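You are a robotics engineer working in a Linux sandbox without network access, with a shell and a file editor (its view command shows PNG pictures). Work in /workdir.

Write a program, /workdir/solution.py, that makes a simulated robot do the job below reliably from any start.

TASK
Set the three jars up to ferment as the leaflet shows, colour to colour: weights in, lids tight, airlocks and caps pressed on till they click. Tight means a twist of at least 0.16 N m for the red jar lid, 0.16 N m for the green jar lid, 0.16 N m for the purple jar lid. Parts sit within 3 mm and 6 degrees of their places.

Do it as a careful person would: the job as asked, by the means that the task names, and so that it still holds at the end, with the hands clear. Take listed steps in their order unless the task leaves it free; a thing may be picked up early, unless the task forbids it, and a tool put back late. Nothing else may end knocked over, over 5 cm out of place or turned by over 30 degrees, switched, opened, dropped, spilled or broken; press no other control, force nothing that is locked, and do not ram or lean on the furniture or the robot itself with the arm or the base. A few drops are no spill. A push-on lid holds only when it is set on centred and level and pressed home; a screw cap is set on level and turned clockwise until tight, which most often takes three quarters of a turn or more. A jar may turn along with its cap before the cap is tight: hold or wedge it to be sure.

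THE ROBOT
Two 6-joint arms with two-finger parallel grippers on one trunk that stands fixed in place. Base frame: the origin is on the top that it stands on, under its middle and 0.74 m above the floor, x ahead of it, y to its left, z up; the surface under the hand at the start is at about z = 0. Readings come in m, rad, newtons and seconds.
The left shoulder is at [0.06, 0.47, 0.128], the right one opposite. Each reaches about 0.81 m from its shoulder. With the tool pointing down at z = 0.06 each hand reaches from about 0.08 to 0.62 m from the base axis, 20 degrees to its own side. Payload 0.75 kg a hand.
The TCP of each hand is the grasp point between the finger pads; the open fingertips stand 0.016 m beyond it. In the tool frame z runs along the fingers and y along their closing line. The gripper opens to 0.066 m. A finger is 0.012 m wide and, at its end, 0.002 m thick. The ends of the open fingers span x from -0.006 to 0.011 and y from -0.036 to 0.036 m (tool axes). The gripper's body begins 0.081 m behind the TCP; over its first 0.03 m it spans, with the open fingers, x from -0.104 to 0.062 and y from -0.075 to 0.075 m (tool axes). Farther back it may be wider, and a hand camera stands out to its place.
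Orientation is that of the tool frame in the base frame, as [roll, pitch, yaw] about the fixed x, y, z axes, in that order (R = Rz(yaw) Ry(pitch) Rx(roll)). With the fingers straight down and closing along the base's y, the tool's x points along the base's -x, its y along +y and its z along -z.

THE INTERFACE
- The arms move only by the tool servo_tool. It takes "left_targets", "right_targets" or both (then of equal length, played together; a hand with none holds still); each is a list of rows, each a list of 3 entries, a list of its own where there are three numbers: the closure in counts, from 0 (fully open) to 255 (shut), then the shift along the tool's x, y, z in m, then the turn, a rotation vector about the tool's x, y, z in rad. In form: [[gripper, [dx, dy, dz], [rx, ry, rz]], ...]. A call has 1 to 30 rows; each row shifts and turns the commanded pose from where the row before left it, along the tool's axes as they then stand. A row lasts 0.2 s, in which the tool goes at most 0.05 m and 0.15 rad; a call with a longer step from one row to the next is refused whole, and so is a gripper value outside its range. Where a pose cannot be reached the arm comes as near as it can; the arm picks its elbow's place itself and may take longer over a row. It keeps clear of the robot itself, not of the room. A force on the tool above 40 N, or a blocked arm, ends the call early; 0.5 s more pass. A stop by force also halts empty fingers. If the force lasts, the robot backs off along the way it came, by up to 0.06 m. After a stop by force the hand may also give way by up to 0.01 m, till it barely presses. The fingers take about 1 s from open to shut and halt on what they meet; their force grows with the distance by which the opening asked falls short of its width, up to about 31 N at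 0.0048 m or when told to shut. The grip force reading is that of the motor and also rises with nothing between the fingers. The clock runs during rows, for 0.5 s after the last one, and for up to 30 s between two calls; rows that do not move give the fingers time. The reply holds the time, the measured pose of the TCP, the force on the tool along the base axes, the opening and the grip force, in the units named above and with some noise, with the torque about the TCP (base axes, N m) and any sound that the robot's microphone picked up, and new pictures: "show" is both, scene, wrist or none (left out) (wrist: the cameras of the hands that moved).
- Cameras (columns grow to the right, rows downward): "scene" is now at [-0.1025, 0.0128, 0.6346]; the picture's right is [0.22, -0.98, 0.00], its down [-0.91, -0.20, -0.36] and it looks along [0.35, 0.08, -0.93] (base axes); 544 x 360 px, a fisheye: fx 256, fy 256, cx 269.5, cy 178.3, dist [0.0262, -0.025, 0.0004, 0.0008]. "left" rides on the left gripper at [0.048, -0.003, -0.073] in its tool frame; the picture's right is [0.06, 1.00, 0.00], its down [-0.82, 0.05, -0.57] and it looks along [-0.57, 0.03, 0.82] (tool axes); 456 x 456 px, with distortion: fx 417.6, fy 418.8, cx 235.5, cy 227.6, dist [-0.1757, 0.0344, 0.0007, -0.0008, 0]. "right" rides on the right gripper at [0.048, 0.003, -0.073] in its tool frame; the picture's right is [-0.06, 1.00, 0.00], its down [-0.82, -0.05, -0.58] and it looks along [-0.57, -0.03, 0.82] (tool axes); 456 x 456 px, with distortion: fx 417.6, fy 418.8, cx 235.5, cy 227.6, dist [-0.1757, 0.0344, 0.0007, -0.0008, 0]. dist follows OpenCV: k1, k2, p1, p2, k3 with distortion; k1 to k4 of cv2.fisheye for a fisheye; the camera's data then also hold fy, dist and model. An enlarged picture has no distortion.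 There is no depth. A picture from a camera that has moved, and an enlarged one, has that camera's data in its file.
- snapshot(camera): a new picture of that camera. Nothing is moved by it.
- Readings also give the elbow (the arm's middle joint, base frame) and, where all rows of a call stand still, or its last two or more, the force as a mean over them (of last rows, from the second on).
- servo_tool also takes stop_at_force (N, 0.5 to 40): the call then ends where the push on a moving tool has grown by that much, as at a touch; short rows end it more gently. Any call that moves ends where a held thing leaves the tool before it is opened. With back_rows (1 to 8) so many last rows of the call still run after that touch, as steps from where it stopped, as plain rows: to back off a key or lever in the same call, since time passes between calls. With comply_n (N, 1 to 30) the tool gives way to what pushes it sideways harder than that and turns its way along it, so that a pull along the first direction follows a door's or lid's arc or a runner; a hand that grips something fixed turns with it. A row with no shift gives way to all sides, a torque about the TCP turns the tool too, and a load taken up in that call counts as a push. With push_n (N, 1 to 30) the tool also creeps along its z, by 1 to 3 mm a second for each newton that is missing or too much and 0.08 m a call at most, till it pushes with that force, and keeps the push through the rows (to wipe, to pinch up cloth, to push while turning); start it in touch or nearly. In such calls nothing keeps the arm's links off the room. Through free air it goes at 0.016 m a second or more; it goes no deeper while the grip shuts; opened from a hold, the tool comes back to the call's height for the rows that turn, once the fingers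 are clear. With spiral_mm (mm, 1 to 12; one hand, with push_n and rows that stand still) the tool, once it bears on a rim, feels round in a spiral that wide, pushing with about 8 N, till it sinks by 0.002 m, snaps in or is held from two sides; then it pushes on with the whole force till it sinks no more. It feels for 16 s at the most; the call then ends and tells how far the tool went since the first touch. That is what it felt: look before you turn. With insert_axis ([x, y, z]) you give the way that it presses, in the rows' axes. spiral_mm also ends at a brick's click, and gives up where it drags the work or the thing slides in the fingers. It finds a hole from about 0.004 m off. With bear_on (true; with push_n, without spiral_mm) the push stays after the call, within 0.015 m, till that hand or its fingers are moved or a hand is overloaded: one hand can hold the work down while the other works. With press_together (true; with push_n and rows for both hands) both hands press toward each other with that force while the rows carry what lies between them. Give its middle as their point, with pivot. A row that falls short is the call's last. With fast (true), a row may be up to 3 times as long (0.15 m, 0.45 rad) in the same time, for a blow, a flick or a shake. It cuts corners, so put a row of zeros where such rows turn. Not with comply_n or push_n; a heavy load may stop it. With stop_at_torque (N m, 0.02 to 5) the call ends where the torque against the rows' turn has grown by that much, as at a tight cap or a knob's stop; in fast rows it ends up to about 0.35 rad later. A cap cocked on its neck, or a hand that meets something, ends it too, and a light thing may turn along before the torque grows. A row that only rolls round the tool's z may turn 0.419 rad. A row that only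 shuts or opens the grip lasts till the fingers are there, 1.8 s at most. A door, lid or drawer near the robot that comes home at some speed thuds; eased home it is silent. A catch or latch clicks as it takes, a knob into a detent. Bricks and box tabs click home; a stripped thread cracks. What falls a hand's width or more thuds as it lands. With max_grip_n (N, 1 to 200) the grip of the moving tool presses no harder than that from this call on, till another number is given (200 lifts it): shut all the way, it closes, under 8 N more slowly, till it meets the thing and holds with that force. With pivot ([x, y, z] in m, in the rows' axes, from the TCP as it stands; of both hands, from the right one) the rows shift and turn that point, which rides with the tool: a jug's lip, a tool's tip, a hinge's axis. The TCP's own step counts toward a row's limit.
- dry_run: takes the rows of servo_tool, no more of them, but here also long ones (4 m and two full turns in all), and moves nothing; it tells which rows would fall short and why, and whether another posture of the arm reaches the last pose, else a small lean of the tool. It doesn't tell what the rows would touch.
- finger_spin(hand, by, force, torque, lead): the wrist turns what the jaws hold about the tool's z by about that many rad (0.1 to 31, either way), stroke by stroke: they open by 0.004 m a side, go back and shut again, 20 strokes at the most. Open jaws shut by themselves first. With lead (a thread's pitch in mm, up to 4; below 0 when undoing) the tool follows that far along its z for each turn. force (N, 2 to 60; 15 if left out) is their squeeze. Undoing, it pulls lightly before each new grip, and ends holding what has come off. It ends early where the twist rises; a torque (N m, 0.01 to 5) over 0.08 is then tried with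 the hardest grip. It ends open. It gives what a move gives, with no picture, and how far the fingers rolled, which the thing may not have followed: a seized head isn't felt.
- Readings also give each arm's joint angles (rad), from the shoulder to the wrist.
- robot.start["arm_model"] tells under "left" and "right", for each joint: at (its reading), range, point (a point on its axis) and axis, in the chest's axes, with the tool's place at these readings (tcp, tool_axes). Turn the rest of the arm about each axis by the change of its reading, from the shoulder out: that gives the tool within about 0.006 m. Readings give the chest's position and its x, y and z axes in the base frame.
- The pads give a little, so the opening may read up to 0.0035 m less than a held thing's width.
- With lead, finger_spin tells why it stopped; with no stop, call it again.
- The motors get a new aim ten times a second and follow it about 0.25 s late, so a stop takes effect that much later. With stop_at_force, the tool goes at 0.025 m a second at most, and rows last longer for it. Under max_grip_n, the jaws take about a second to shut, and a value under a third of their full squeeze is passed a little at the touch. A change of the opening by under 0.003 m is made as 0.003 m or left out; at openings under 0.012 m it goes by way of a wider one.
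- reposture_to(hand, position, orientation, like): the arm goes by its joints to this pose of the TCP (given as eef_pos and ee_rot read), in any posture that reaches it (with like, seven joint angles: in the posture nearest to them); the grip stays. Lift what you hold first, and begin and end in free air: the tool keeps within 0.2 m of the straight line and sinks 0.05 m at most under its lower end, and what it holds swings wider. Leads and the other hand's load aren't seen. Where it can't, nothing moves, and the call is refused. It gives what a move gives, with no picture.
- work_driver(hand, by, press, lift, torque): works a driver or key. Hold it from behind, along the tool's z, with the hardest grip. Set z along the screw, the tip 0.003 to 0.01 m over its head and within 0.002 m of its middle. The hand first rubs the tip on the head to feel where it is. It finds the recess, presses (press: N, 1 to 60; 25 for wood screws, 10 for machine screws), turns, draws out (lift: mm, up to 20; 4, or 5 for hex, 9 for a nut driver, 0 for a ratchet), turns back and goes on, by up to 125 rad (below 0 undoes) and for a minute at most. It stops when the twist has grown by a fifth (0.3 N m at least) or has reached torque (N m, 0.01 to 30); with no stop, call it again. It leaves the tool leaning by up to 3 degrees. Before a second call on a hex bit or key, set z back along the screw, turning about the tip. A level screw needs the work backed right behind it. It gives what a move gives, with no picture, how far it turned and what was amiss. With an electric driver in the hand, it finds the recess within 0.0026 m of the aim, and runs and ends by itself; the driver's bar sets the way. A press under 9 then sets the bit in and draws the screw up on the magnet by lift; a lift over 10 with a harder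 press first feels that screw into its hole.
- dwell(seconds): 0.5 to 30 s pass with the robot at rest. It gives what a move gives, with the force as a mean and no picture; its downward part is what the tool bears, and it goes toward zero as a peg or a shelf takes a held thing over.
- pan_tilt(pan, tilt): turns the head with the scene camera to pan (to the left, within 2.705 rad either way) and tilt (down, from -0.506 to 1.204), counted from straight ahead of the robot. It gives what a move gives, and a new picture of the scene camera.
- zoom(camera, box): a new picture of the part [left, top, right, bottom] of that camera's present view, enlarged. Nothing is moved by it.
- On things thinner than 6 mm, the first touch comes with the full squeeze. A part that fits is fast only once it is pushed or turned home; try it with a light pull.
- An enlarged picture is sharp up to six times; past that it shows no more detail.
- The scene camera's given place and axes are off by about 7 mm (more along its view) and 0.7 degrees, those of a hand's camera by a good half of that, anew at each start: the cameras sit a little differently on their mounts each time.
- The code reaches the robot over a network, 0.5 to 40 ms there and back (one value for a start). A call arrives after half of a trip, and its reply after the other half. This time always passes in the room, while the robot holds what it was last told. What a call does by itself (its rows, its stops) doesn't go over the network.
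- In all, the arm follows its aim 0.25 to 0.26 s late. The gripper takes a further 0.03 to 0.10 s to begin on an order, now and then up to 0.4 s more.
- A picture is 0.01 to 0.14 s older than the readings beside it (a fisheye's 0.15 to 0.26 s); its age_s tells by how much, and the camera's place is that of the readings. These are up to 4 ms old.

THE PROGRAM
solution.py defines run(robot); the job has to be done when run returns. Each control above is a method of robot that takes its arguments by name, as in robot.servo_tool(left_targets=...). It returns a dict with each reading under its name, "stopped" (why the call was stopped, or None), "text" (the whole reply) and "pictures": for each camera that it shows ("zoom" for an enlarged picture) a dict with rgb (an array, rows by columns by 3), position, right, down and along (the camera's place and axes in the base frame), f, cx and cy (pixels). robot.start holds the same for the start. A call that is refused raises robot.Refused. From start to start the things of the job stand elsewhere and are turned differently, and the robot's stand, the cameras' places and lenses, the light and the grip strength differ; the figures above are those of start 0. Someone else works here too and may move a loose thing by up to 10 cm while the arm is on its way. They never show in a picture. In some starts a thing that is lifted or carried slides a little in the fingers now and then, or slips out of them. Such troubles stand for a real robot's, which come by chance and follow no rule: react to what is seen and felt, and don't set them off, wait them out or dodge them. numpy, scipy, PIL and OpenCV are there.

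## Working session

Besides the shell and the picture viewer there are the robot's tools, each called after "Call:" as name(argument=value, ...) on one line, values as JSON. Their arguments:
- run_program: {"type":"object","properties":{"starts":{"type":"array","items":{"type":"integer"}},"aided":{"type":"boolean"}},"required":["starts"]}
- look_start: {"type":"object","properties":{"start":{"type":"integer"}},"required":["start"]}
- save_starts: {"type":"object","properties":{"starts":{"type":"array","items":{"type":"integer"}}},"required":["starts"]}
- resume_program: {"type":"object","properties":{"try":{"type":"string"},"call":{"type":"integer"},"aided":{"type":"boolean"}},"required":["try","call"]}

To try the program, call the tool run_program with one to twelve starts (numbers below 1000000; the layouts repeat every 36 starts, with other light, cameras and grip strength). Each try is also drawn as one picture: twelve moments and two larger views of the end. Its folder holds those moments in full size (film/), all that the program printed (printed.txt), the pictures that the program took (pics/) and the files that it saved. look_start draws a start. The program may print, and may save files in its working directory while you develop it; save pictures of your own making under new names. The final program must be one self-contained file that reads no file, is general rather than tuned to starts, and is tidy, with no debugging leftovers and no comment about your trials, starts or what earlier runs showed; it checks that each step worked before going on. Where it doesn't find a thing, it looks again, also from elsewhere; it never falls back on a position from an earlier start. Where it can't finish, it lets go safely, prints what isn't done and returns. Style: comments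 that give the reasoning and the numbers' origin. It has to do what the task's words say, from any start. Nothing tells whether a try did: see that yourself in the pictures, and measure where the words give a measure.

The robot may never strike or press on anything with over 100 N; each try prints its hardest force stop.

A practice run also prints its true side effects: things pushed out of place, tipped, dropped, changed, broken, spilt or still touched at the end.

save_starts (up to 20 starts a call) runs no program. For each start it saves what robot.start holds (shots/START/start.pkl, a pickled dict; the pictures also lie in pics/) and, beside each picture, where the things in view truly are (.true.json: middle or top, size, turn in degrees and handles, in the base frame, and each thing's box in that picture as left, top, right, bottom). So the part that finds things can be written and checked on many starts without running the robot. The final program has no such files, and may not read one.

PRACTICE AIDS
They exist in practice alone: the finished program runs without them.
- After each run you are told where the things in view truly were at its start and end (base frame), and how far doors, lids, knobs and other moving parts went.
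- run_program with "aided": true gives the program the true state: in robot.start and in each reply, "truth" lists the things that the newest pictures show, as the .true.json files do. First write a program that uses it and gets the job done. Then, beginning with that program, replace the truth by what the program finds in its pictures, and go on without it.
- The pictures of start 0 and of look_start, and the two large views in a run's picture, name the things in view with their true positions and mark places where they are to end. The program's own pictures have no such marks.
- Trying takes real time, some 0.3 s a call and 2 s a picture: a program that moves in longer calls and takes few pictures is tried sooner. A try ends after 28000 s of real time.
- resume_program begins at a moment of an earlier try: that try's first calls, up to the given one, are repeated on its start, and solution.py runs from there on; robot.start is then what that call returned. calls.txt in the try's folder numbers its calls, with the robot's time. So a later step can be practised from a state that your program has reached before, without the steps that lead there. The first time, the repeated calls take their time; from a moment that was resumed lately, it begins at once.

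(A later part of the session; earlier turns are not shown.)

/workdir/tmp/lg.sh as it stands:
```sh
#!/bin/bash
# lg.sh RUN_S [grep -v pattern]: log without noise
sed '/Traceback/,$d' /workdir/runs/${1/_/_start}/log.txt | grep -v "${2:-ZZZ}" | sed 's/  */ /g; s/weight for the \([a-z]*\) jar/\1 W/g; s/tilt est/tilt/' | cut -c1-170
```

```bash
cd /workdir && cat src/j_fit.py
```

```text
# ------------------------------------------------------------------ fitting

# Heights in mm over a part's seat: where it comes to rest under a light push, and
# where it would land on the rim instead.
RESTS = {JAR: (0, 28), WEIGHT: (0, 26), LID: (5.5, 13), AIRLOCK: (2, 9), CAP: (2, 9.5)}
# Where else to try when it lands on the rim. The seats take a miss of about 2 mm.
PROBES = np.vstack([(0, 0, 0), 2 * MM * CIRCLE[::7], 4 * MM * CIRCLE[2::4]])


def line_up(world, arm, goal, height):
    """Holds the part over its goal. High up and with the hand leaning, the arm's
    error grows to millimetres, so there the goal is taken from the lid as the
    same picture shows it."""
    part = arm.held
    lid = world.part(LID, part.colour)
    seen, spread = lid.pose, np.array([4 * MM, 4 * MM, 1.5 * MM, 0.2 * DEG, 0.2 * DEG, 0.01 * DEG])
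    for _ in range(3):
        hold_at(arm, goal, height)
        view = check_hold(arm, 0.5)
        if part.kind in (AIRLOCK, CAP):
            blank(view, view.hidden, Thing(part.kind, pose=arm.pose() @ arm.in_hand))
            starts = [shift(x * MM, y * MM) @ seen for x, y in ((0, 0), (4, 0), (-4, 0), (0, 4), (0, -4))]
            pose, share = highest(refine([view], lid, start, spread, world) for start in starts)
            if share > 0.4:
                goal, seen = frame(pose[:3, 3] - seen[:3, 3]) @ goal, frame(pose[:3, 3], seen[:3, :3])
        miss = difference(shift(z=height) @ goal, arm.pose() @ steered(arm))
        if np.hypot(*miss[:2]) < 3 * MM and np.linalg.norm(miss[3:]) < 3 * DEG:
            break
    return goal


def goes_in(arm, goal):
    """Lowers the part in steps, so that the push stays light if it lands on the rim."""
    part = arm.held
    rest, rim = np.array(RESTS[part.kind]) * MM
    for height in np.linspace(rim, rest - 3 * MM, int((rim - rest) / (8 * MM)) + 2)[1:]:
        if part.kind is WEIGHT and height < 0:
            hold_at(arm, goal, 7 * MM)
        reached = lower(arm, goal, height)
        if not holding(arm):
            raise Lost(f'the {part} slipped out over its place')
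        if reached > height + 4.5 * MM:
            break
    if part.kind is LID:
        # With one side caught on the rim, it sinks half the way and leans by 8 degrees.
        check_hold(arm)
        if angle_between((arm.pose() @ arm.in_hand)[:3, 2], EZ) > 4.5 * DEG:
            return False
    return reached < rest + min((rim - rest) * 0.6, 8 * MM)


def enter(world, arm):
    """Brings the held part into the mouth of its seat. Returns the pose that it is to have there."""
    part = arm.held
    above = (RESTS[part.kind][1] + 4) * MM
    aim = line_up(world, arm, hover(world, arm, seat(world, part), GRIPS[part.kind].rise), above + 2 * MM)
    probes, likely = list(PROBES), np.zeros(3)
    for _ in range(13):
        probe = probes.pop(np.linalg.norm(probes - likely, axis=1).argmin())
        goal, before = frame(probe) @ aim, arm.in_hand
        hold_at(arm, goal, above)
        if goes_in(arm, goal):
            return goal
        lower(arm, goal, above)
        check_hold(arm, 0.5)
        # What goes over a neck is tipped up on the side that landed on the rim: it has to go that way.
        lean = arm.pose()[:3, :3] @ (arm.in_hand - before)[:3, 2] * [1, 1, 0]
        if part.kind in (LID, CAP) and np.linalg.norm(lean) > 3 * DEG:
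            likely = probe - 2 * MM * unit(lean)
    raise Trouble(f'the {part} does not go into its place')


def press_on(arm, goal):
    """Presses harder and harder until the click. The robot stops itself at a reading of 40 N."""
    with contextlib.suppress(Stopped):
        for force in range(3, 37, 3):
            height = height_over(arm, goal)
            if 'snap' in arm.sounds or height < -8 * MM or not holding(arm):
                break
            arm.bear_down(shift(z=height) @ goal @ inverse(arm.in_hand), goal[:3, 3], force)
        arm.ease()
    if 'snap' not in arm.sounds:
        raise Trouble(f'the {arm.held} did not click')


# A lid goes down its thread by this much a radian, and by this much in all.
THREAD_LEAD, THREAD_DEPTH = 3.8 * MM / (2 * np.pi), 6.5 * MM
# The reading at which a lid is tight: the 0.16 N m asked for, and as much again for the wrist's friction.
TIGHT = 0.32


def heading(arm, axis):
    """How far the held lid is turned about its axis."""
    turned = inverse(axis) @ arm.pose() @ arm.in_hand
    return np.arctan2(turned[1, 0], turned[0, 0])


def stroke(arm, axis, way):
    """Joint angles for turning the hand about its lid's axis (way 1: clockwise, down the thread)
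    as far as the arm easily goes. The axis' origin is that of the lid when it is home."""
    angles = way * np.arange(0, 360, 6) * DEG
    tools = axis @ turn_z(heading(arm, axis) - angles) @ inverse(arm.in_hand)
    tools[:, 2, 3] += np.clip(THREAD_DEPTH - THREAD_LEAD * (arm.held.turned + np.maximum(angles, 0)), 0, THREAD_DEPTH)
    path = arm.reach(tools[1:], SLACK)
    easy = (np.abs(np.diff([arm.q, *path], axis=0)).max(1) < 0.3) & (way * path[:, 5] < JOINT_HIGH[5] - 0.1)
    return path[:np.argmin(np.r_[easy, False])]


def twist(arm, axis, path):
    """Turns the held lid, bearing lightly on it. Returns whether it met resistance. The stop goes
    by the torque's growth within a call, so a twist is one call, and a rise at its very end counts too."""
    lid, before = arm.held, heading(arm, axis)
    way = np.sign(path[-1, 5] - arm.q[5])
    try:
        arm.follow(path[:14], 0.01, 0.06, bias=np.r_[0.7 * arm.downward(arm.q, np.zeros(3))[1][:5], way], stop_at_torque=0.2)
        return arm.torque > 0.2
    except Stopped:
        arm.anchor()
        return True
    finally:
        lid.turned += way * ((0.1 + way * (before - heading(arm, axis))) % (2 * np.pi) - 0.1)


def proves_tight(arm, axis):
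    """Leans on the lid in small steps. One that is not tight just follows."""
    tool = inverse(axis) @ arm.pose(arm.command)
    for angle in np.arange(1, 13) * 0.014:
        q = arm.joints_for(axis @ turn_z(-angle) @ tool, 2 * SLACK)
        arm.send([q, q, q])
        if arm.torque > TIGHT:
            return True
    return False


def grip_anew(arm, axis):
    """Opens the fingers, turns them back round the lid and closes them again."""
    path = stroke(arm, axis, -1)
    if len(path) < 6:
        raise Trouble(f'the hand has no room to turn the {arm.held}')
    arm.set_grip(FULL_OPENING)
    arm.follow(path, bias=np.zeros(6))
    arm.settle(arm.pose(path[-1]), 1 * MM, 1 * MM)
    arm.set_grip(0)


def screw_on(arm, goal):
    """Turns the lid stroke by stroke, with a new grip in between, until it is tight."""
    lid, arm.in_hand = arm.held, steered(arm)
    # The hand errs on the low side, where the lid's skirt gives it room.
    axis = goal @ shift(z=height_over(arm, goal) - max(THREAD_DEPTH - THREAD_LEAD * lid.turned, 0) - 1.5 * MM)
    for _ in range(36):
        path = stroke(arm, axis, 1)
        if len(path) < 3:
            grip_anew(arm, axis)
        else:
            tight = twist(arm, axis, path) and holding(arm) and proves_tight(arm, axis)
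            arm.ease()
            if tight and lid.turned > np.pi:
                return
            if tight:
                # It binds too soon, so it sits askew: turned back, it drops level.
                for _ in range(int(lid.turned / (84 * DEG) + 1.5)):
                    back = stroke(arm, axis, -1)
                    if len(back):
                        twist(arm, axis, back)
                lid.turned = 0.0
        if not holding(arm):
            raise Lost(f'the fingers slipped off the {lid}')
        if lid.turned > 7 * np.pi:
            lid.turned = 0.0
            break
    raise Trouble(f'the {lid} does not catch its thread')


def is_home(world, view, part):
    """A single view tells the height less well than the place."""
    seen = see_on_seat(world, view, part)
    if seen is None:
        return False
    miss = apply(seen, part.kind.middle) - part.middle
    return np.hypot(*miss[:2]) < 6 * MM and abs(miss[2]) < 8 * MM and angle_between(seen[:3, 2], EZ) < 6 * DEG


def confirm(world, arm, part, tool):
    """Looks at a part that the hand has just left in its seat; in doubt, from two more sides."""
    path = arm.line(tool @ look_offset(part.kind, arm.in_hand))
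    if path is not None and world.clearance(arm, path, FULL_OPENING, skip=[part]).min() > 3 * MM:
        arm.grip = 0
        arm.follow(path, 0.01)
    if is_home(world, arm.view(), part):
        return
    joints, sights = viewpoints(world, arm, [part.middle], (25 if part.kind is WEIGHT else 50) * DEG, stack(world, part))
    if not any(is_home(world, look_from(world, arm, q), part) for q in joints[unlike(sights, 2)]):
        forget(part)
        raise Lost(f'the {part} does not show in its place')


def put_on(world, arm, goal):
    """Makes fast the held part, which has entered its seat, and leaves it there."""
    part = arm.held
    if part.kind is LID:
        screw_on(arm, goal)
    elif part.kind in (AIRLOCK, CAP):
        press_on(arm, goal)
    else:
        arm.ease()
    tool = arm.pose()
    # In a jar's neck there is little room to open the fingers.
    let_go(arm, seat(world, part), 19 * MM if part.kind is WEIGHT else None)
    part.fast = True
    confirm(world, arm, part, tool)
    part.done = True


def lay_down(world, arm, pose):
    """For a part that has swung too far to be stood down: it is let go as low as can be."""
    tool = stance(world, arm.held, pose, arm.hold, True)
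    tool[2, 3] -= min(apply(tool, carried_points(arm))[:, 2].min(), 0)
    travel(world, arm, arm.joints_for(shift(z=LIFT) @ tool))
    arm.glide(tool, 0.004)
    arm.held.home = pose
    let_go(arm, None)


def free_hand(world, arm, attempt):
    """After a trouble. A lid that is on its thread stays there; anything else that is
    still held goes to a free place on the table, at each attempt to another."""
    part = arm.held
    if part is None:
        if arm.pose()[2, 3] < OVER_JARS + 0.08:
            withdraw(arm, 0.04)
    elif part.turned:
        let_go(arm, seat(world, part) @ shift(z=max(THREAD_DEPTH - THREAD_LEAD * part.turned, 0)))
    elif arm.opening < 4 * MM or attempt == 4:
        let_go(arm, None)
    else:
        arm.hold = arm.hold._replace(width=arm.opening)
        hold, down = (arm.hold._replace(in_hand=steered(arm)), put_down) if attempt < 2 else (arm.hold, lay_down)
        places = itertools.islice(free_places(world, part, part.home[:3, 3], [[hold]]), 2 * attempt, 2 * attempt + 8)
        down(world, arm, min((pose for poses in places for pose in poses),
                             key=lambda pose: round(min(cheapest(passing(world, part, pose, [hold], True)) - hold.cost, 99))))
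```

```bash
cd /workdir && cat src/k_job.py; cat tmp/dev.py
```

```text
# ----------------------------------------------------------------- the job

# The cost of a plan in which a finger has no room to spare.
AWKWARD = 9


class Job:
    def __init__(self, robot):
        self.robot, self.world, self.head = robot, World(), None
        self.arms = [Arm(robot, side) for side in SHOULDER]

    def use(self, arm=None):
        """Only one arm is ever over the table."""
        for other in self.arms:
            if other is not arm:
                park(self.world, other)

    def loose(self):
        return [part for part in self.world.parts if not part.done]

    def is_due(self, part):
        return all(self.world.part(kind, part.colour).done for kind in KINDS[:KINDS.index(part.kind)])

    def look_over(self, view=None):
        """Finds the loose parts anew with the head, since someone may have moved them."""
        world = self.world
        self.use()
        about = [part for part in self.loose() if not on_seat(world, part, part.pose)]
        weights = [part for part in about if part.kind is WEIGHT]
        before = [part.pose for part in weights if part.pose is not None]
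        found = survey(view or self.head.map(), world, [world.block, *about])
        # The weights are alike: each jar gets the one that lies most to its side.
        poses = [part.pose for part in weights if part in found]
        poses += [old for old in before if all(np.linalg.norm((old - new)[:3, 3]) > 0.03 for new in poses)]
        poses = sorted(poses[:len(weights)], key=lambda pose: pose[1, 3])
        for part, pose in itertools.zip_longest(weights[::-1], poses):
            part.pose = pose

    def look_at(self, point, slant, count, skip=()):
        """Pictures of a point by the nearer hand that can take them, the last from straight above."""
        for arm in sorted(self.arms, key=lambda arm: np.linalg.norm(SHOULDER[arm.side] - point)):
            joints, sights = viewpoints(self.world, arm, [point], slant, skip)
            if len(joints):
                self.use(arm)
                return [look_from(self.world, arm, q) for q in joints[[*unlike(sights, count - 1), sights[:, 2].argmin()]]]
        return []

    def inspect(self, part):
        """The head tells places to a few millimetres; in a tight spot that is not enough to plan with."""
        views = self.look_at(part.middle, 30 * DEG, 2, [part])
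        if views:
            sight(self.world, views, part)

    def scan(self, part, count):
        """Seeks a part with the hands' cameras: first where a bit of it may have shown, near its
        last place and where the head cannot see, though hardly behind the leaflet."""
        world = self.world
        spots = grid(*[np.arange(low + 0.02, high, 0.02) for low, high in world.table.T], [0.005])
        spots = spots[world.distance(spots) > 0.005]
        chance = 0.05 + ~in_sight(world, self.head.wide.eye, spots, [world.leaflet, *world.feet.values()])
        for pose, weight, spread in ((part.glimpse, 4, 0.04), (part.home, 1, 0.1)):
            if pose is not None:
                chance += weight * np.exp(-np.linalg.norm(spots - apply(pose, part.kind.middle), axis=1) / spread)
        near = np.linalg.norm(spots[:, None] - spots, axis=2) < 0.07
        for _ in range(count):
            if part.pose is None and chance.any():
                target = ((near @ chance) * (chance > 0)).argmax()
                chance[near[target]] = 0
                for view in self.look_at(spots[target], 40 * DEG, 1):
                    chance[view.shows(view.project(spots)) & in_sight(world, view.eye, spots)] *= 0.05
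                    survey(view, world, [part])

    def seek(self, part):
        """A part that is missing may have fallen into its place, or lie where the head does not see it."""
        world = self.world
        if part.home is not None:
            part.pose, there = seat(world, part), False
            try:
                there = any(is_home(world, view, part) for view in self.look_at(part.middle, 30 * DEG, 2, stack(world, part)))
            finally:
                part.pose = part.pose if there else None
        self.scan(part, 30)
        if part.pose is None and part.fast:
            part.pose = seat(world, part)
        if part.pose is None:
            raise Lost(f'the {part} is nowhere to be seen')

    def first_map(self):
        for pan, tilt in ((0, 1.1), (0.15, 1.2), (-0.15, 1.0)):
            self.head = Head(self.robot, pan, tilt)
            view = self.head.map()
            if self.head.find_rack(view, self.world):
                return view
        raise Trouble('the rack was not found')

    def prepare(self):
        world = self.world
        self.use()
        view = self.first_map()
        find_table(view, world)
        world.leaflet.pose = find_leaflet(view)
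        self.look_over(view)
        for arm in self.arms:
            self.use(arm)
            calibrate(world, arm)

    def get_to_know(self, part):
        if part.pose is None:
            self.scan(part, 15)
        if part.pose is not None and part.kind is AIRLOCK and gap_round(self.world, part) < 0.025:
            self.inspect(part)

    def move(self, part, hold, pose):
        self.use(hold.arm)
        pick(self.world, part, hold)
        put_down(self.world, hold.arm, pose)
        part.tried, part.detours = [], part.detours + 1

    def effort(self, world, part):
        return cheapest(passing(world, part, part.pose, all_holds(self.arms, part, False), False))

    def make_room(self, part):
        """A part that the filled rack would bar the way to is moved while it can still be taken."""
        if part.pose is not None and not self.is_due(part):
            if self.effort(later(self.world, part), part) > min(self.effort(self.world, part) + 0.7, AWKWARD):
                self.bring_near(part)

    def clear_round(self, part):
        """Moves away the loose part that is most in the way; if no single one frees the way, the nearest."""
        world, choices, effort = self.world, [], self.effort(self.world, part)
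        for other in self.loose():
            if other is not part and other.pose is not None and not on_seat(world, other, other.pose):
                distance = np.linalg.norm(other.middle - part.middle)
                if distance < 0.12 + other.kind.extent:
                    pose, other.pose = other.pose, None
                    choices.append((min(self.effort(world, part), 2 * AWKWARD) + distance, other))
                    other.pose = pose
        for without, other in sorted(choices, key=lambda choice: choice[0]):
            if without < effort - 1:
                _, hold, pose = plan(world, self.arms, other, must_move=True)
                if hold:
                    return self.move(other, hold, pose)

    def bring_near(self, part):
        """Returns a hold by which the part can be fitted in one go, if need be after moving it."""
        remedies = [self.inspect, self.clear_round]
        for _ in range(6):
            cost, hold, pose = plan(self.world, self.arms, part)
            if cost > AWKWARD and remedies:
                remedies.pop(0)(part)
            elif pose is not None:
                self.move(part, hold, pose)
            elif hold:
                return hold
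        raise Trouble(f'there is no way to take the {part}')

    def fit(self, part):
        world = self.world
        if part.pose is None:
            self.seek(part)
        if not on_seat(world, part, part.pose):
            hold = self.bring_near(part)
            self.use(hold.arm)
            pick(world, part, hold)
            put_on(world, hold.arm, enter(world, hold.arm))
        elif part.fast or part.kind in (JAR, WEIGHT):
            part.done = True
        else:
            # It was left loose on its seat, and is taken up there.
            ways = passing(world, part, part.pose, all_holds(self.arms, part, True), False)
            if not ways:
                raise Trouble(f'there is no way to take the {part}')
            arm, goal = ways[0].arm, seat(world, part)
            self.use(arm)
            grasp(world, part, ways[0])
            put_on(world, arm, goal @ turn_z(heading(arm, goal)))

    def recover(self):
        for arm in self.arms:
            for attempt in range(5):
                try:
                    free_hand(self.world, arm, attempt)
                    break
                except Trouble as trouble:
                    print(trouble)

    def persist(self, part, step, attempts=1):
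        for attempt in range(attempts):
            try:
                if attempt or step == self.fit:
                    self.look_over()
                return step(part)
            except Trouble as trouble:
                print(f'{part}: {trouble}')
                self.recover()

    def turn_order(self, kind):
        """The jars come from the left and the lids from the right, and the far place goes first, so
        that nothing has to pass over a finished one. The middle airlock needs room at its sides."""
        order = {LID: (0, 1, 2), AIRLOCK: (1, 0, 2), CAP: (0, 1, 2)}.get(kind, (2, 1, 0))
        return [self.world.part(kind, COLOURS[i]) for i in order]

    def work(self):
        self.prepare()
        for part in self.loose():
            self.persist(part, self.get_to_know, 2)
        for kind in KINDS:
            for part in self.loose():
                self.persist(part, self.make_room, 3)
            for part in filter(self.is_due, self.turn_order(kind)):
                self.persist(part, self.fit, 7)
                if part.kind is JAR and part.pose is None:
                    raise Trouble(f'the {part} is missing, and the arms might knock it over')


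def run(robot):
    job = Job(robot)
    try:
        job.work()
    except Trouble as trouble:
        print(trouble)
        job.recover()
    try:
        job.use()
    except Trouble as trouble:
        print(trouble)
    print('Not done: ' + ', '.join(map(str, job.loose())) if job.loose() else 'All three jars are set up.')


import pickle,time,os,traceback,builtins,resource
np.set_printoptions(precision=1,suppress=True,linewidth=200)
LOG=open('log.txt','a'); SPY=[None]
def log(*a):
    r=SPY[0]; builtins.print(f'[{r.n} {r.clock:.0f}]' if r else '',*a,file=LOG,flush=True)
TROUBLES=[]; TRACE=[]
def print(*a): log('PRINT',*a); TROUBLES.append(' '.join(map(str,a)))
def extra(r): return [l for l in r['text'].splitlines() if not l.startswith(('left_','right_','chest','head','clock','picture','stops so far','truth'))]
def true_frame():
    rack=JOB[0] and JOB[0].world.rack.pose
    if rack is None: return np.eye(4)
    x,y=rack[:2,3]; return rack@inverse(shift(0.3 if x<0.32 else 0.35,round(y/0.05)*0.05))
def tstr(p): return ('W' if p.kind is WEIGHT else p.kind.name)+'-'+p.colour[0]
class Spy:
    """counts calls, keeps the newest truth"""
    def __init__(s,robot,n=0):
        s.r=robot; s.n=n; s.start=robot.start; s.Refused=robot.Refused; s.truth={}; s.clock=0; s.now=[]; s.pics=0; s.keep(robot.start); SPY[0]=s
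    def keep(s,r):
        s.last=r; s.clock=r.get('clock') or s.clock
        if r.get('pictures'):
            s.pics+=1; s.now=[t|{'true':t['centre'],'centre':list(apply(true_frame(),t['centre']))} for t in r.get('truth') or []]
            for t in s.now:
                o=s.truth.get(t['name']); s.truth[t['name']]=t
    def __getattr__(s,k):
        if k.startswith('__'): raise AttributeError(k)
        def f(**a):
            s.n+=1
            try: r=getattr(s.r,k)(**a)
            except s.Refused as e: log('REFUSED',k,e); raise
            s.keep(r)
            e=extra(r)
            for sd in SHOULDER:
                if sd+'_targets' in a: TRACE.append((s.n,sd,r[sd+'_joint angles'],r[sd+'_contact_force'],r['stopped'],r[sd+'_wrist_torque'][2]))
            if e and k in('servo_tool','reposture_to','dwell'): log('    reply:',[x[:150] for x in e])
            return r
        return f
NAMES={(JAR,'red'):'jar of peppers',(JAR,'green'):'jar of pickles',(JAR,'purple'):'jar of beets'}
def tname(p): return NAMES.get((p.kind,p.colour)) or {WEIGHT:'glass weight',LID:p.colour+' jar lid',AIRLOCK:p.colour+' airlock',CAP:p.colour+' airlock cap'}[p.kind]
def true_of(p,near=None,now=None):
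    c=[t for t in (SPY[0].now if now is None else now) if t['name']==tname(p)]
    if not c: return None
    return min(c,key=lambda t:0 if near is None else np.linalg.norm(np.array(t['centre'])-near))
def versus(p,pose,now=None):
    if pose is None: return 'no pose'
    m=apply(pose,p.kind.middle); t=true_of(p,m,now)
    if t is None: return f'at {m/MM} (no truth)'
    return f"at {m/MM} true-est {(np.array(t['centre'])-m)/MM} tilt est {angle_between(pose[:3,2],EZ)/DEG:.0f} true {t['tilt']}"
_vi=View.__init__
def _vinit(self,picture,balance=True):
    _vi(self,picture,balance)
    if balance and np.asarray(picture['rgb']).dtype==np.uint8: self.raw=np.asarray(picture['rgb'])
    self.truth=SPY[0].now if SPY[0] else []
View.__init__=_vinit
def pack(v):
    d=v.__dict__|{'channels':{},'hidden':cv2.imencode('.png',(v.hidden>0.01).astype(np.uint8))[1]}
    if 'raw' in d: d['raw']=cv2.imencode('.png',d['raw'])[1]; d['rgb']=None
    else: d['rgb']=cv2.imencode('.png',np.clip(v.rgb*160,0,255).astype(np.uint8))[1]
    return d
def world_state(w): return dict(things=[{k:([] if k=='tried' else v) for k,v in t.__dict__.items() if k!='kind'} for t in w.fixed+w.parts],rest={k:v for k,v in w.__dict__.items() if isinstance(v,(np.ndarray,float,int))})
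def flat(h): return h and (h.arm.side,*h[1:])
def arm_state(a,w): return {k:(w.parts.index(v) if k=='held' and v else flat(v) if k=='hold' else v) for k,v in a.__dict__.items() if k not in('robot','reply','world','glide')}
JOB=[None]
def save_state(job,tag):
    w=job.world
    st=dict(n=job.robot.n,world=world_state(w),head=(job.head.correction,job.head.wide.__dict__|{'rgb':None,'raw':None,'hidden':None,'channels':{}}),arms=[arm_state(a,w) for a in job.arms])
    pickle.dump(st,open(f'state_{job.robot.n}.pkl','wb')); log(f'======== {tag}  (state {job.robot.n}) cpu {time.process_time():.0f}')
def load_state(robot,fn):
    st=pickle.load(open(fn,'rb')); job=Job(Spy(robot,st['n'])); w=job.world
    for t,d in zip(w.fixed+w.parts,st['world']['things']): t.__dict__.update(d)
    w.__dict__.update(st['world']['rest']); job.head=Head.__new__(Head); job.head.robot=job.robot; job.head.correction=st['head'][0]
    v=View.__new__(View); v.__dict__.update(st['head'][1]); job.head.wide=v
    for a,d in zip(job.arms,st['arms']):
        q=a.q; a.__dict__.update(d); a.held=None if d['held'] is None else w.parts[d['held']]; a.hold=d['hold'] and Hold(a,*d['hold'][1:]); log('resume',fn,a.side,np.abs(q-a.q).max().round(4)); a.q=q
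    return job
SHOTS=[]
def shot(tag,view,sets=(),**more):
    im=np.clip(view.rgb*200,0,255).astype(np.uint8)[...,::-1].copy()
    for kind,pose,col in sets:
        if pose is not None:
            for p in view.project(placed(kind.edges(apply(inverse(pose),view.eye)),pose)[:,:3]):
                if np.all(np.abs(p)<5000): cv2.circle(im,tuple(np.round(p*4).astype(int)),3,col,-1,cv2.LINE_AA,2)
    n=len(SHOTS); cv2.putText(im,f'{n} {tag}',(3,14),0,0.5,(255,0,0)); cv2.imwrite('s%03d.jpg'%n,im,[1,92])
    job=JOB[0]
    pickle.dump(dict(tag=tag,view=pack(view),sets=[(k.name,p) for k,p,_ in sets],world=job and world_state(job.world),arms=job and [arm_state(a,job.world) for a in job.arms],**more),open('s%03d.pkl'%n,'wb')); SHOTS.append(tag)
    return f's{n}'
RED,GREEN=(0,0,255),(0,255,0)
def state(a,tag,goal=None):
    r=a.reply; s=a.side; d=None if goal is None or a.held is None else difference(a.pose()@a.in_hand,goal)
    log('  ',tag,'' if d is None else 'off %s %s'%(d[:3]/MM,d[3:]/DEG),'F',np.array(r[s+'_contact_force']).round(),'Tz %.2f'%r[s+'_wrist_torque'][2],'w %.1f'%(r[s+'_width']/MM))
def wrap(name,owner=None):
    def deco(f):
        g=getattr(owner,name) if owner else globals()[name]
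        h=lambda *a,**k: f(g,*a,**k)
        if owner: setattr(owner,name,h)
        else: globals()[name]=h
        return h
    return deco
@wrap('__init__',Job)
def _(g,self,robot): JOB[0]=self; g(self,robot)
@wrap('view',Arm)
def _(g,self): self.__dict__.pop('seen',None); v=g(self); LASTV[0]=v; return v
LASTV=[None]
LASTSCORE=[0]
@wrap('find_in_hand')
def _(g,*a): r=g(*a); LASTSCORE[0]=r[1]; return r
@wrap('check_hold')
def _(g,arm,*a,**k):
    before,part=arm.in_hand,arm.held
    try: r=g(arm,*a,**k)
    except Trouble: log('  hold LOST',part,'w=%.1f'%(arm.opening/MM),versus(part,arm.pose()@before),shot(f'LOST hold {part}',LASTV[0],[(part.kind,arm.pose()@before,RED)])); raise
    d=difference(arm.in_hand@shift(*part.kind.middle),before@shift(*part.kind.middle)); v=LASTV[0]
    log('  hold',part,'w=%.1f'%(arm.opening/MM),'sc %.2f'%LASTSCORE[0],'chg',d[:3]/MM,d[3:]/DEG,versus(part,arm.pose()@arm.in_hand),shot(f'hold {part}',v,[(part.kind,arm.pose()@before,GREEN),(part.kind,arm.pose()@arm.in_hand,RED)],before=before,side=arm.side))
    return r
@wrap('sight')
def _(g,world,views,part,*a,**k):
    for v in views[:-1]: shot(f'aside {part}',v)
    old=part.pose; near=[(o,o.pose) for o in [world.block]+world.parts if o is not part]
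    try: pose=g(world,views,part,*a,**k)
    except Trouble: log('  sight LOST',part,versus(part,old),shot(f'LOST {part}',views[-1],[(part.kind,old,RED)],part=world.parts.index(part),nviews=len(views),old=old)); raise
    near=[(o,p) for o,p in near if o.pose is not p]
    log('  sight',part,'chg',(apply(pose,part.kind.middle)-apply(old,part.kind.middle))/MM,versus(part,pose),*[f'{o.kind.name}:{np.linalg.norm((o.pose-p)[:3,3])/MM:.0f}' for o,p in near],shot(f'sight {part}',views[-1],[(part.kind,pose,RED)]+[(o.kind,o.pose,GREEN) for o,p in near],part=world.parts.index(part),nviews=len(views),old=old)); return pose
@wrap('fit_arm')
def _(g,arm,views,rack):
    r=g(arm,views,rack); pickle.dump([pack(v) for v in views],open(f'cal_{arm.side}.pkl','wb')); log('calibrated',arm.side,np.round(r*10),'err',arm.error[:10]/DEG,arm.error[10:]/MM,'mount',arm.mount[:3]/MM); return r
@wrap('survey')
def _(g,view,world,things,*a,**k):
    t0=time.process_time(); before=world_state(world); found=g(view,world,things,*a,**k); bad=[]
    if hasattr(view,'q'):
        p=things[0]; log('  scan',p,found.get(p),versus(p,p.pose),'in view:',true_of(p,None) is not None,shot('scan',view,[(p.kind,p.pose,RED)],part=world.parts.index(p))); return found
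    for t in TRUTH[0]: t['centre']=list(apply(true_frame(),t['true']))
    for p in things:
        if p.kind is BLOCK: continue
        t=true_of(p,None if p.pose is None else p.middle,TRUTH[0])
        if p not in found or (t and np.linalg.norm(t['centre']-p.middle)>0.012): bad.append(f"{p} ({found.get(p,0):.2f}) {versus(p,p.pose,TRUTH[0])} true {t and np.array(t['centre'])/MM}")
    s=shot('map',view,[(p.kind,p.pose,RED) for p in things if p in found],things=[(world.fixed+world.parts).index(p) for p in things],truth=TRUTH[0],before=before) if bad or len(SHOTS)==0 else ''
    log('  survey %.1fs'%(time.process_time()-t0),len(found),'of',len(things),s,''.join('\n        BAD '+b for b in bad)); return found
TRUTH=[[]]; FIRST={}
@wrap('zoom',Head)
def _(g,self,*a):
    r=g(self,*a); TRUTH[0]=TRUTH[0]+[t for t in SPY[0].now if not any(t['name']==o['name'] and np.linalg.norm(np.subtract(t['centre'],o['centre']))<0.003 for o in TRUTH[0])]; return r
@wrap('map',Head)
def _(g,self,*a):
    old=TRUTH[0]; TRUTH[0]=[]; v=g(self,*a)
    for t in TRUTH[0]:
        c=[o for o in old if o['name']==t['name']]
        if c and min(np.linalg.norm(np.subtract(t['centre'],o['centre'])) for o in c)>0.0025: log('    changed:',t['name'],np.array(t['centre'])/MM,'tilt',t['tilt'],'' if len(c)>1 else f"from {np.array(c[0]['centre'])/MM}")
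    return v
@wrap('persist',Job)
def _(g,self,part,step,*a):
    if step.__name__=='fit': save_state(self,f'{step.__name__} {part}')
    return g(self,part,step,*a)
@wrap('is_home')
def _(g,world,view,part):
    r=g(world,view,part); pose=LASTSEEN[0]; d=np.zeros(6) if pose is None else difference(pose@shift(*part.kind.middle),part.pose@shift(*part.kind.middle))
    log('  confirm',part,r,d[:3]/MM,d[3:5]/DEG,versus(part,part.pose),'turned %.0f'%(part.turned/DEG),shot(f'confirm {part}',view,[(part.kind,pose,RED)],part=world.parts.index(part))); return r
LASTSEEN=[None]
@wrap('see_on_seat')
def _(g,*a): LASTSEEN[0]=g(*a); return LASTSEEN[0]
def hs(h):
    T=inverse(h.in_hand); return '%s tilt %d open %d h %d cost %.1f'%(h.arm.side,round(np.arctan2(T[0,2],-T[2,2])/DEG),round(h.opening/MM),round(apply(T,(0.003,0,0.008))[2]/MM),h.cost)
@wrap('grasp')
def _(g,world,part,hold):
    log('  pick',part,hs(hold),'cpu %.0f'%time.process_time()); return g(world,part,hold)
@wrap('move',Job)
def _(g,self,part,hold,pose): log('  detour',part,'to',apply(pose,part.kind.middle)/MM); return g(self,part,hold,pose)
@wrap('lower')
def _(g,arm,goal,height,*a,**k):
    try: return g(arm,goal,height,*a,**k)
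    finally: state(arm,'lower to %.1f'%(height/MM),goal)
@wrap('bear_down',Arm)
def _(g,self,tool,point,force):
    try: return g(self,tool,point,force)
    finally: state(self,f'bear {force}',frame(point,(tool@self.in_hand)[:3,:3]) if self.held else None)
@wrap('line_up')
def _(g,world,arm,goal,*a,**k):
    r=g(world,arm,goal,*a,**k); log('  lined up',(r[:3,3]-goal[:3,3])/MM); return r
@wrap('proves_tight')
def _(g,arm,axis):
    n=len(TRACE); r=g(arm,axis); state(arm,f'proof {r} turned {arm.held.turned/DEG:.0f} {[round(t[5]*100) for t in TRACE[n-1:]]}',axis); return r
@wrap('twist')
def _(g,arm,axis,path):
    r=g(arm,axis,path); state(arm,f'twist {6*len(path)} -> {r} turned {arm.held.turned/DEG:.0f} q2 {arm.q[2]:.2f}',axis); return r
@wrap('let_go')
def _(g,arm,pose,*a,**k):
    part=arm.held; state(arm,f'let go {part}',pose); return g(arm,pose,*a,**k)
SETTLES=[]
@wrap('settle',Arm)
def _(g,self,goal,*a):
    seq=[difference(goal,self.pose())]; gl=self.glide
    def glide(*a,**k): r=gl(*a,**k); seq.append(difference(goal,self.pose())); return r
    self.glide=glide
    try: return g(self,goal,*a)
    finally: del self.glide; SETTLES.append((SPY[0].n,self.side,a,np.array(seq)))
FOLLOWS=[]
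@wrap('learn_lag',Arm)
def _(g,self,goal,way):
    FOLLOWS.append((SPY[0].n,self.side,self.load,goal,way,self.command,self.q,self.anchored))
    if np.abs(goal-self.q).max()>0.045: log('  HELD BACK',self.side,(goal-self.q)*1000,self.q*100)
    return g(self,goal,way)
def verdict(job):
    job.head.map(); T=TRUTH[0]; out=[]
    jars={c:true_of(job.world.part(JAR,c),None,T) for c in COLOURS}
    for p in job.world.parts:
        j=jars[p.colour]; base=np.array(j['centre']) if j and p.kind is not JAR else apply(job.world.rack.pose,(0,POCKET_Y[p.colour],0.065))
        t=true_of(p,base,T) or SPY[0].truth.get(tname(p))
        if t is None: continue
        d=(np.array(t['centre'])-base)/MM-[0,0,{JAR:0,WEIGHT:41,LID:53,AIRLOCK:95,CAP:133}[p.kind]]
        log('  END',p,d,t['tilt'])
        if np.hypot(*d[:2])>2.5+(p.kind is JAR)*2 or abs(d[2])>2.1 or t['tilt']>4: out.append(f"{p.colour[0]}{p.kind.name[0].upper()}{d.round().astype(int)}")
    return ' '.join(out)
def experiment(robot):
    if robot.start.get('clock'):
        job=load_state(robot,open('/workdir/tmp/resume.txt').read().strip()); job.prepare=lambda: None; job.get_to_know=lambda p: None
        return resumed(job)
    _run(Spy(robot))
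def resumed(job):
    f=job.is_due; job.turn_order=(lambda t: lambda k:[p for p in t(k) if not p.done])(job.turn_order); job.work(); job.use()
_run=run
def run(robot):
    try:
        experiment(robot)
        v=verdict(JOB[0]) if SPY[0].truth else ''
    except Exception as e:
        v='CRASH '+repr(e)+' < '.join(f'{f.name}:{f.lineno}' for f in traceback.extract_tb(e.__traceback__)[::-1][:6]); log(traceback.format_exc())
    pickle.dump(TRACE,open('trace.pkl','wb')); pickle.dump((SETTLES,FOLLOWS),open('moves.pkl','wb'))
    s=f'calls {SPY[0].n} pics {SPY[0].pics} cpu {time.process_time():.0f} MB {resource.getrusage(0).ru_maxrss//1024} troubles {len(TROUBLES)-1} | {(TROUBLES or [""])[-1][:150]} | {v}'
    log('SUMMARY',s); builtins.print(s)
```

```bash
cd /workdir && tmp/lg.sh 036_10 'reply\|twist' | awk '/fit purple airlock/{f=1} f' | head -70
```

```text
[647 1175] ======== fit purple airlock (state 647) cpu 136
[656 1179] changed: red airlock [344.9 211.4 160. ] tilt 0 from [256.8 -88.7 16. ]
[656 1179] survey 1.2s 4 of 5 s89 
 BAD purple airlock (0.00) at [406.5 54. 15.8] true-est [-0.2 0.7 0.2] tilt 90 true 90 true [406.3 54.7 16. ]
[661 1195] sight purple airlock chg [0.1 0.7 0.1] at [406.7 54.7 15.9] true-est [-0.4 0.1 0.1] tilt 89 true 90 cap:1 s91
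[661 1195] detour green cap to [200. 0. 7.]
[662 1209] pick green cap right tilt 36 open 51 h 13 cost 1.9 cpu 150
[665 1218] sight green cap chg [ 0.1 -0.1 -0.1] at [480.8 32.5 6.9] true-est [-0.8 -0.5 0.1] tilt 0 true 0 s92
[674 1227] hold green cap w=37.1 sc 0.79 chg [0. 0.1 0.4] [ 0. -0.9 -0. ] at [482.3 32.9 22.5] true-est [0.8 0.1 0.5] tilt 1 true 1 s93
[677 1237] hold green cap w=36.9 sc 0.79 chg [-1.1 -0.3 0.9] [ 0.1 0.2 -0.1] at [199.6 0.1 26.1] true-est [-0.9 -0.2 -0.1] tilt 1 true 1 s94
[681 1242] lower to -2.0 off [ 0.7 0.4 -0.5] [ 0. -0.2 0.3] F [-2. 5. 8.] Tz -0.25 w 36.9
[681 1242] let go green cap off [ 0.7 0.4 -0.5] [ 0. -0.2 0.3] F [-2. 5. 8.] Tz -0.25 w 36.9
[683 1245] PRINT purple airlock: there is no way to take the purple airlock
[693 1261] changed: green airlock cap [200.7 -0.2 7. ] tilt 0 from [480.1 32. 7. ]
[693 1261] survey 1.5s 4 of 5 s95 
 BAD purple airlock (0.00) at [406.7 54.7 15.9] true-est [-0.4 0.1 0.1] tilt 89 true 90 true [406.3 54.7 16. ]
[695 1274] HELD BACK left [ 0.7 -18. 46.4 1.6 -28.1 -13.5] [-110.4 53.1 96.7 27.1 124.9 -282. ]
[699 1278] sight purple airlock chg [-0.2 -0.3 0.4] at [406.5 54.3 16.2] true-est [-0.2 0.4 -0.2] tilt 89 true 90 s97
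[699 1278] detour purple airlock to [220. 100. 16.]
[699 1278] pick purple airlock left tilt -60 open 41 h 73 cost 10.0 cpu 177
[701 1296] sight purple airlock chg [0.9 0.2 2.1] at [407.4 54.6 18. ] true-est [-1.1 0.2 -2. ] tilt 89 true 90 s98
[711 1310] hold purple airlock w=30.4 sc 0.77 chg [ 1. -0.6 2. ] [0.1 0.3 0.4] at [406.2 54.8 28. ] true-est [-0.9 -0.1 -1. ] tilt 89 true 90 s99
[711 1310] PRINT purple airlock: no clear way for the left arm
[711 1310] PRINT no clear way for the left arm
[711 1310] PRINT no clear way for the left arm
[711 1310] PRINT no clear way for the left arm
[711 1310] PRINT no clear way for the left arm
[711 1310] let go purple airlock F [ 1. -1. -8.] Tz 0.22 w 30.4
[722 1348] changed: purple airlock [406.4 67.7 16. ] tilt 90 from [406.3 54.7 16. ]
[722 1348] survey 1.5s 4 of 5 s100 
 BAD purple airlock (0.00) no pose true [406.4 67.7 16. ]
[726 1360] confirm purple airlock False [0. 0. 0.] [0. 0.] at [342.7 2.4 159.3] true-est [ 63.7 65.4 -143.3] tilt 0 true 90 turned 0 s101
[726 1360] confirm purple airlock False [0. 0. 0.] [0. 0.] at [342.7 2.4 159.3] true-est [ 63.7 65.4 -143.3] tilt 0 true 90 turned 0 s102
[728 1365] scan purple airlock 0.8491438266556065 at [406.4 66.8 16.1] true-est [-0. 0.9 -0.1] tilt 90 true 90 in view: True s103
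[732 1376] sight purple airlock chg [-0. 0.2 0.2] at [406.4 67. 16.3] true-est [-0. 0.7 -0.3] tilt 89 true 90 s105
[732 1376] detour purple airlock to [ 240. -100. 16.]
[733 1390] pick purple airlock right tilt 120 open 24 h 12 cost 13.8 cpu 227
[738 1401] sight purple airlock chg [-0.2 -0.4 0.2] at [406.2 66.6 16. ] true-est [ 0.2 1.1 -0. ] tilt 90 true 90 s107
[747 1414] hold purple airlock w=16.5 sc 0.65 chg [ 1.9 0.4 -0.2] [-0. 0.6 -0.1] at [404.2 66.3 30.8] true-est [ 0.2 2.5 -0.8] tilt 90 true 90 s108
[750 1429] hold purple airlock w=16.5 sc 0.64 chg [-0.4 0.1 0.4] [0. 0.3 0.1] at [ 241.7 -106.9 32.6] true-est [ 1.9 -1.7 -0.6] tilt 90 true 89 s109
[753 1433] lower to -2.0 off [0.7 3.5 1. ] [ 0.5 -0.1 -0.1] F [-2. -8. 3.] Tz -0.18 w 16.5
[753 1433] let go purple airlock off [0.7 3.5 1. ] [ 0.5 -0.1 -0.1] F [-2. -8. 3.] Tz -0.18 w 16.5
[755 1436] pick purple airlock right tilt -52 open 45 h 49 cost 0.8 cpu 237
[760 1447] sight purple airlock chg [ 2. 3.1 -0.2] at [242. -96.9 15.8] true-est [ 0.7 -1.7 0.2] tilt 90 true 90 s111
[766 1461] hold purple airlock w=30.3 sc 0.63 chg [ 0.8 -0.1 -1.5] [0.2 0.7 0.6] at [244.3 -99.1 27.1] true-est [ 0.4 -0.5 -0.1] tilt 89 true 90 s112
[769 1472] hold purple airlock w=30.3 sc 0.63 chg [-0.1 0.4 -0.1] [ 0. -0.2 0. ] at [343.5 1.4 174.3] true-est [-0.8 -0. -0.3] tilt 0 true 1 s113
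[772 1475] hold purple airlock w=30.3 sc 0.63 chg [-0.2 0.3 0.1] [ 0. -0. 0.1] at [342.8 2.1 176.2] true-est [-1. 0.2 -0.2] tilt 0 true 1 s114
[772 1475] lined up [-0.1 -0.6 -0.1]
[775 1479] lower to -1.0 off [-0.4 0.3 1.6] [ 0.1 0.4 -0.3] F [5. 4. 8.] Tz 0.28 w 30.3
[776 1480] bear 3 off [-0.4 0.6 1.6] [ 0.3 0.6 -0.4] F [2. 2. 8.] Tz 0.06 w 30.3
[777 1481] bear 6 off [-0.6 0.4 1.4] [ 0.3 0.5 -0.2] F [3. 3. 9.] Tz -0.26 w 30.3
[778 1482] bear 9 off [-0.6 0.2 1.4] [ 0.3 0.5 -0.2] F [-4. -2. 10.] Tz -0.37 w 30.3
[779 1484] bear 12 off [-0.6 0.1 1.3] [ 0.3 0.5 -0.1] F [ 6. 5. 17.] Tz 0.18 w 30.3
[780 1485] bear 15 off [-0.4 -0.1 0.2] [ 0.2 0.5 -0.1] F [ 6. 6. 18.] Tz 0.30 w 30.3
[781 1486] let go purple airlock off [-0.4 -0.7 0.2] [ -0. 0.6 -70.1] F [-0. 0. -2.] Tz -0.10 w 30.3
[785 1491] confirm purple airlock True [ 0. -1.1 0.3] [0. 0.3] at [342.7 2.4 159.3] true-est [-1. -1. 0.7] tilt 0 true 0 turned 0 s115
[785 1491] ======== fit red cap (state 785) cpu 245
[794 1496] changed: purple airlock [341.7 1.4 160. ] tilt 0 from [406.4 67.7 16. ]
[794 1496] survey 0.1s 4 of 4 
[794 1496] detour red cap to [120. -20. 7.]
[794 1496] pick red cap right tilt 0 open 51 h 11 cost 0.6 cpu 247
[796 1504] sight red cap chg [-3.7 2. 0.9] at [ 115.8 -242.1 8. ] true-est [ 1.4 -1.2 -1. ] tilt 0 true 0 s116
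[805 1514] hold red cap w=36.7 sc 0.80 chg [-0.8 -0.1 1.2] [0.1 0.2 0. ] at [ 116.6 -240.2 21.5] true-est [ 1.6 -2.2 -0.5] tilt 0 true 0 s117
[807 1519] hold red cap w=36.7 sc 0.81 chg [-0.4 -0.4 0. ] [ 0.2 -0. 0. ] at [121.7 -20.4 26.9] true-est [-0.2 -2. 0.1] tilt 0 true 0 s118
[812 1524] lower to -2.0 off [ 0.4 -0.6 -0.7] [-0.1 -0. -0.1] F [ 3. 10. 13.] Tz -0.03 w 36.7
[812 1524] let go red cap off [ 0.4 -0.6 -0.7] [-0.1 -0. -0.1] F [ 3. 10. 13.] Tz -0.03 w 36.7
[815 1533] pick red cap left tilt 0 open 51 h 11 cost 0.3 cpu 249
[818 1542] sight red cap chg [ 1.7 -2.7 -0.4] at [121.7 -22.7 6.6] true-est [-1.2 0.4 0.4] tilt 0 true 0 cap:2 s119
[824 1550] hold red cap w=37.6 sc 0.79 chg [-0.7 -0.5 -1.6] [-0.2 0.1 -0. ] at [121.8 -25.9 21. ] true-est [-0.3 0.6 1. ] tilt 0 true 0 s120
[826 1557] hold red cap w=37.6 sc 0.78 chg [-0.3 0.1 0. ] [-0. -0. 0.] at [343.6 212.3 216.9] true-est [0.3 1.1 0.1] tilt 0 true 0 s121
```

```bash
cd /workdir && tmp/lg.sh 036_19 'ZZZ' | grep -B9 -A12 "slipped off" ; echo ......; tmp/lg.sh 036_19 'twist' | grep -B12 -A10 "another hold"; echo .....;  tmp/lg.sh 036_19 'twist' | grep -B16 -A22 "did not click"
```

```text
[541 918] reply: ["right joints allow a turn about the tool's z of: [3.142, -2.967]"]
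[542 923] reply: ["right joints allow a turn about the tool's z of: [5.76, -0.175]"]
[543 924] reply: ["right joints allow a turn about the tool's z of: [5.76, -0.175]"]
[544 925] reply: ["right joints allow a turn about the tool's z of: [5.76, -0.175]"]
[545 926] reply: ["right joints allow a turn about the tool's z of: [5.76, -0.175]"]
[546 927] reply: ["right joints allow a turn about the tool's z of: [5.76, -0.175]"]
[547 928] reply: ["right joints allow a turn about the tool's z of: [5.76, -0.175]"]
[548 929] reply: ["right joints allow a turn about the tool's z of: [5.76, -0.175]"]
[549 931] reply: ["right joints allow a turn about the tool's z of: [5.76, -0.175]"]
[549 931] PRINT green lid: the fingers slipped off the green lid
[549 931] let go green lid off [ 9.6 0.5 14.1] [ 1.4 1.4 -143.9] F [ -6. -15. 9.] Tz -0.05 w 13.9
[550 933] reply: ['right hand out of reach, approached as far as the arm can: row 1 (row 1: the arm is stretched; short by 0.0 m and 0.052 rad)', "right joints allow a tu
[551 934] reply: ["right joints allow a turn about the tool's z of: [5.76, -0.349]"]
[551 934] HELD BACK right [ -4.7 121.5 -260.9 1. 170.4 -7.2] [ 102.8 75.7 62.9 0.3 168.7 -272.1]
[553 940] reply: ["right joints allow a turn about the tool's z of: [4.363, -1.571]"]
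[554 944] reply: ["right joints allow a turn about the tool's z of: [2.967, -2.967]"]
[562 944] changed: glass weight [342. -6.1 106. ] tilt 0 
[562 944] changed: green jar lid [342. -8.1 121. ] tilt 0 from [ 448.1 -106. 11. ]
[562 944] survey 0.1s 8 of 8 
[562 944] pick green lid left tilt 0 open 66 h 11 cost 2.4 cpu 106
[563 952] reply: ["left joints allow a turn about the tool's z of: [2.967, -2.967]"]
[564 952] reply: ["left joints allow a turn about the tool's z of: [2.967, -2.967]"]
......
[734 1256] reply: ["right joints allow a turn about the tool's z of: [2.967, -3.142]"]
[735 1258] reply: ["right joints allow a turn about the tool's z of: [2.967, -3.142]"]
[736 1260] reply: ["right joints allow a turn about the tool's z of: [2.967, -3.142]"]
[737 1261] reply: ["right joints allow a turn about the tool's z of: [2.967, -3.142]"]
[738 1262] reply: ["right joints allow a turn about the tool's z of: [2.967, -3.142]"]
[739 1263] reply: ["right joints allow a turn about the tool's z of: [2.967, -3.142]"]
[740 1264] reply: ["right joints allow a turn about the tool's z of: [2.967, -3.142]"]
[741 1265] reply: ["right joints allow a turn about the tool's z of: [2.967, -3.142]"]
[741 1265] hold red airlock w=30.6 sc 0.72 chg [ 0.1 -0.1 0.7] [-0. 0.2 0. ] at [ 51.2 -319.1 33.9] true-est [ 6.2 -1.5 -0.9] tilt 88 true 89 s101
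[742 1274] reply: ["right joints allow a turn about the tool's z of: [1.745, -4.189]"]
[743 1275] reply: ["right joints allow a turn about the tool's z of: [1.745, -4.189]"]
[743 1275] hold red airlock w=30.3 sc 0.70 chg [ 1.3 0.3 -2.2] [ 0.3 20.5 -0.9] at [338.3 100.9 171. ] true-est [ 3.5 -3.1 -1. ] tilt 21 true 21 s102
[743 1275] PRINT red airlock: the red airlock needs another hold
[744 1283] reply: ["right joints allow a turn about the tool's z of: [0.873, -5.236]"]
[745 1284] reply: ["right joints allow a turn about the tool's z of: [0.873, -5.236]"]
[745 1284] hold red airlock w=30.3 sc 0.73 chg [ 1.2 0.5 -0.6] [ 0. -0.3 -0.2] at [ 120.2 -220.3 36.5] true-est [-4.9 -0.2 -2.5] tilt 90 true 89 s103
[746 1286] reply: ["right joints allow a turn about the tool's z of: [0.873, -5.236]"]
[747 1288] reply: ["right joints allow a turn about the tool's z of: [0.873, -5.236]"]
[747 1288] lower to -2.0 off [0.2 0.3 3. ] [ 0.4 -0.2 -0. ] F [ 1. -5. 23.] Tz 0.22 w 30.3
[747 1288] let go red airlock off [0.2 0.3 3. ] [ 0.4 -0.2 -0. ] F [ 1. -5. 23.] Tz 0.22 w 30.3
[748 1289] reply: ["right joints allow a turn about the tool's z of: [0.873, -5.236]"]
[749 1292] reply: ["right joints allow a turn about the tool's z of: [0.698, -5.236]"]
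[750 1296] reply: ["right joints allow a turn about the tool's z of: [2.967, -2.967]"]
.....
[871 1461] lower to -1.0 off [-0.5 -0.1 -1.2] [0.2 0.1 0.2] F [ 11. -15. 6.] Tz 0.00 w 37.4
[872 1462] reply: ["left joints allow a turn about the tool's z of: [2.967, -2.967]"]
[872 1462] bear 3 off [-0.6 0.1 -1.5] [0.1 0. 0.1] F [ 5. -6. 13.] Tz 0.00 w 37.4
[873 1463] reply: ["left joints allow a turn about the tool's z of: [2.967, -2.967]"]
[873 1463] bear 6 off [-0.5 0.4 -1.6] [0.1 0. 0.2] F [ 7. -10. 18.] Tz 0.05 w 37.4
[874 1464] reply: ["left joints allow a turn about the tool's z of: [2.967, -2.967]"]
[874 1464] bear 9 off [-0.7 1.2 -1.5] [0.2 0.1 0.1] F [ 5. -4. 16.] Tz -0.01 w 37.4
[875 1465] reply: ["left joints allow a turn about the tool's z of: [2.967, -2.967]"]
[875 1465] bear 12 off [-2. 2.4 -1.5] [0.4 0.3 0.1] F [-1. 1. 15.] Tz -0.01 w 37.4
[876 1466] reply: ["left joints allow a turn about the tool's z of: [2.967, -2.967]"]
[876 1466] bear 15 off [-2.2 2.9 -3.2] [0.5 0.3 0.2] F [ 8. -11. 27.] Tz -0.01 w 37.4
[877 1468] reply: ["left joints allow a turn about the tool's z of: [2.967, -2.967]"]
[877 1468] bear 18 off [-3.4 4.4 -5.8] [0.9 0.6 0.2] F [ 5. -6. 25.] Tz 0.01 w 37.4
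[878 1469] reply: ["left joints allow a turn about the tool's z of: [2.967, -2.967]"]
[878 1469] bear 21 off [-3.8 5.7 -8.2] [1.3 0.7 0.2] F [ 5. -5. 28.] Tz 0.00 w 37.4
[879 1470] reply: ["left joints allow a turn about the tool's z of: [2.967, -2.967]"]
[879 1470] PRINT red cap: the red cap did not click
[880 1475] reply: ["left joints allow a turn about the tool's z of: [3.491, -2.618]"]
[881 1476] reply: ["left joints allow a turn about the tool's z of: [3.491, -2.618]"]
[881 1476] hold red cap w=37.4 sc 0.76 chg [-2.9 -0.1 -6.4] [ 0.3 -2.4 -0.1] at [217.9 -1.5 31.2] true-est [-1.9 1.1 -0.2] tilt 2 true 3 s121
[882 1477] reply: ["left joints allow a turn about the tool's z of: [3.491, -2.618]"]
[883 1478] reply: ["left joints allow a turn about the tool's z of: [3.491, -2.618]"]
[884 1479] reply: ["left joints allow a turn about the tool's z of: [3.491, -2.618]"]
[885 1480] reply: ["left joints allow a turn about the tool's z of: [3.491, -2.618]"]
[886 1481] reply: ["left joints allow a turn about the tool's z of: [3.491, -2.618]"]
[886 1481] lower to -2.0 off [0.4 0.4 5.6] [-0.6 -0.1 0. ] F [ 1. 0. 19.] Tz -0.14 w 37.4
[886 1481] let go red cap off [0.4 0.4 5.6] [-0.6 -0.1 0. ] F [ 1. 0. 19.] Tz -0.14 w 37.4
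[887 1482] reply: ["left joints allow a turn about the tool's z of: [3.491, -2.618]"]
[888 1484] reply: ["left joints allow a turn about the tool's z of: [3.491, -2.618]"]
[889 1490] reply: ["left joints allow a turn about the tool's z of: [2.967, -2.967]"]
[897 1490] changed: red airlock [340.8 99.9 161. ] tilt 1 from [342.8 96.9 160. ]
[897 1490] changed: red airlock cap [220. 2.7 7. ] tilt 0 from [220. -45.3 7. ]
[897 1490] survey 0.1s 4 of 4 
[897 1490] pick red cap left tilt 0 open 51 h 11 cost 0.9 cpu 163
[898 1496] reply: ["left joints allow a turn about the tool's z of: [2.094, -3.84]"]
[899 1500] reply: ["left joints allow a turn about the tool's z of: [1.745, -4.189]"]
[900 1500] reply: ["left joints allow a turn about the tool's z of: [1.745, -4.189]"]
[900 1500] sight red cap chg [0.5 1.3 1.2] at [220.5 1.3 8.2] true-est [-0.6 1.4 -1.2] tilt 0 true 0 s122
[901 1503] reply: ["left joints allow a turn about the tool's z of: [1.745, -4.189]"]
```

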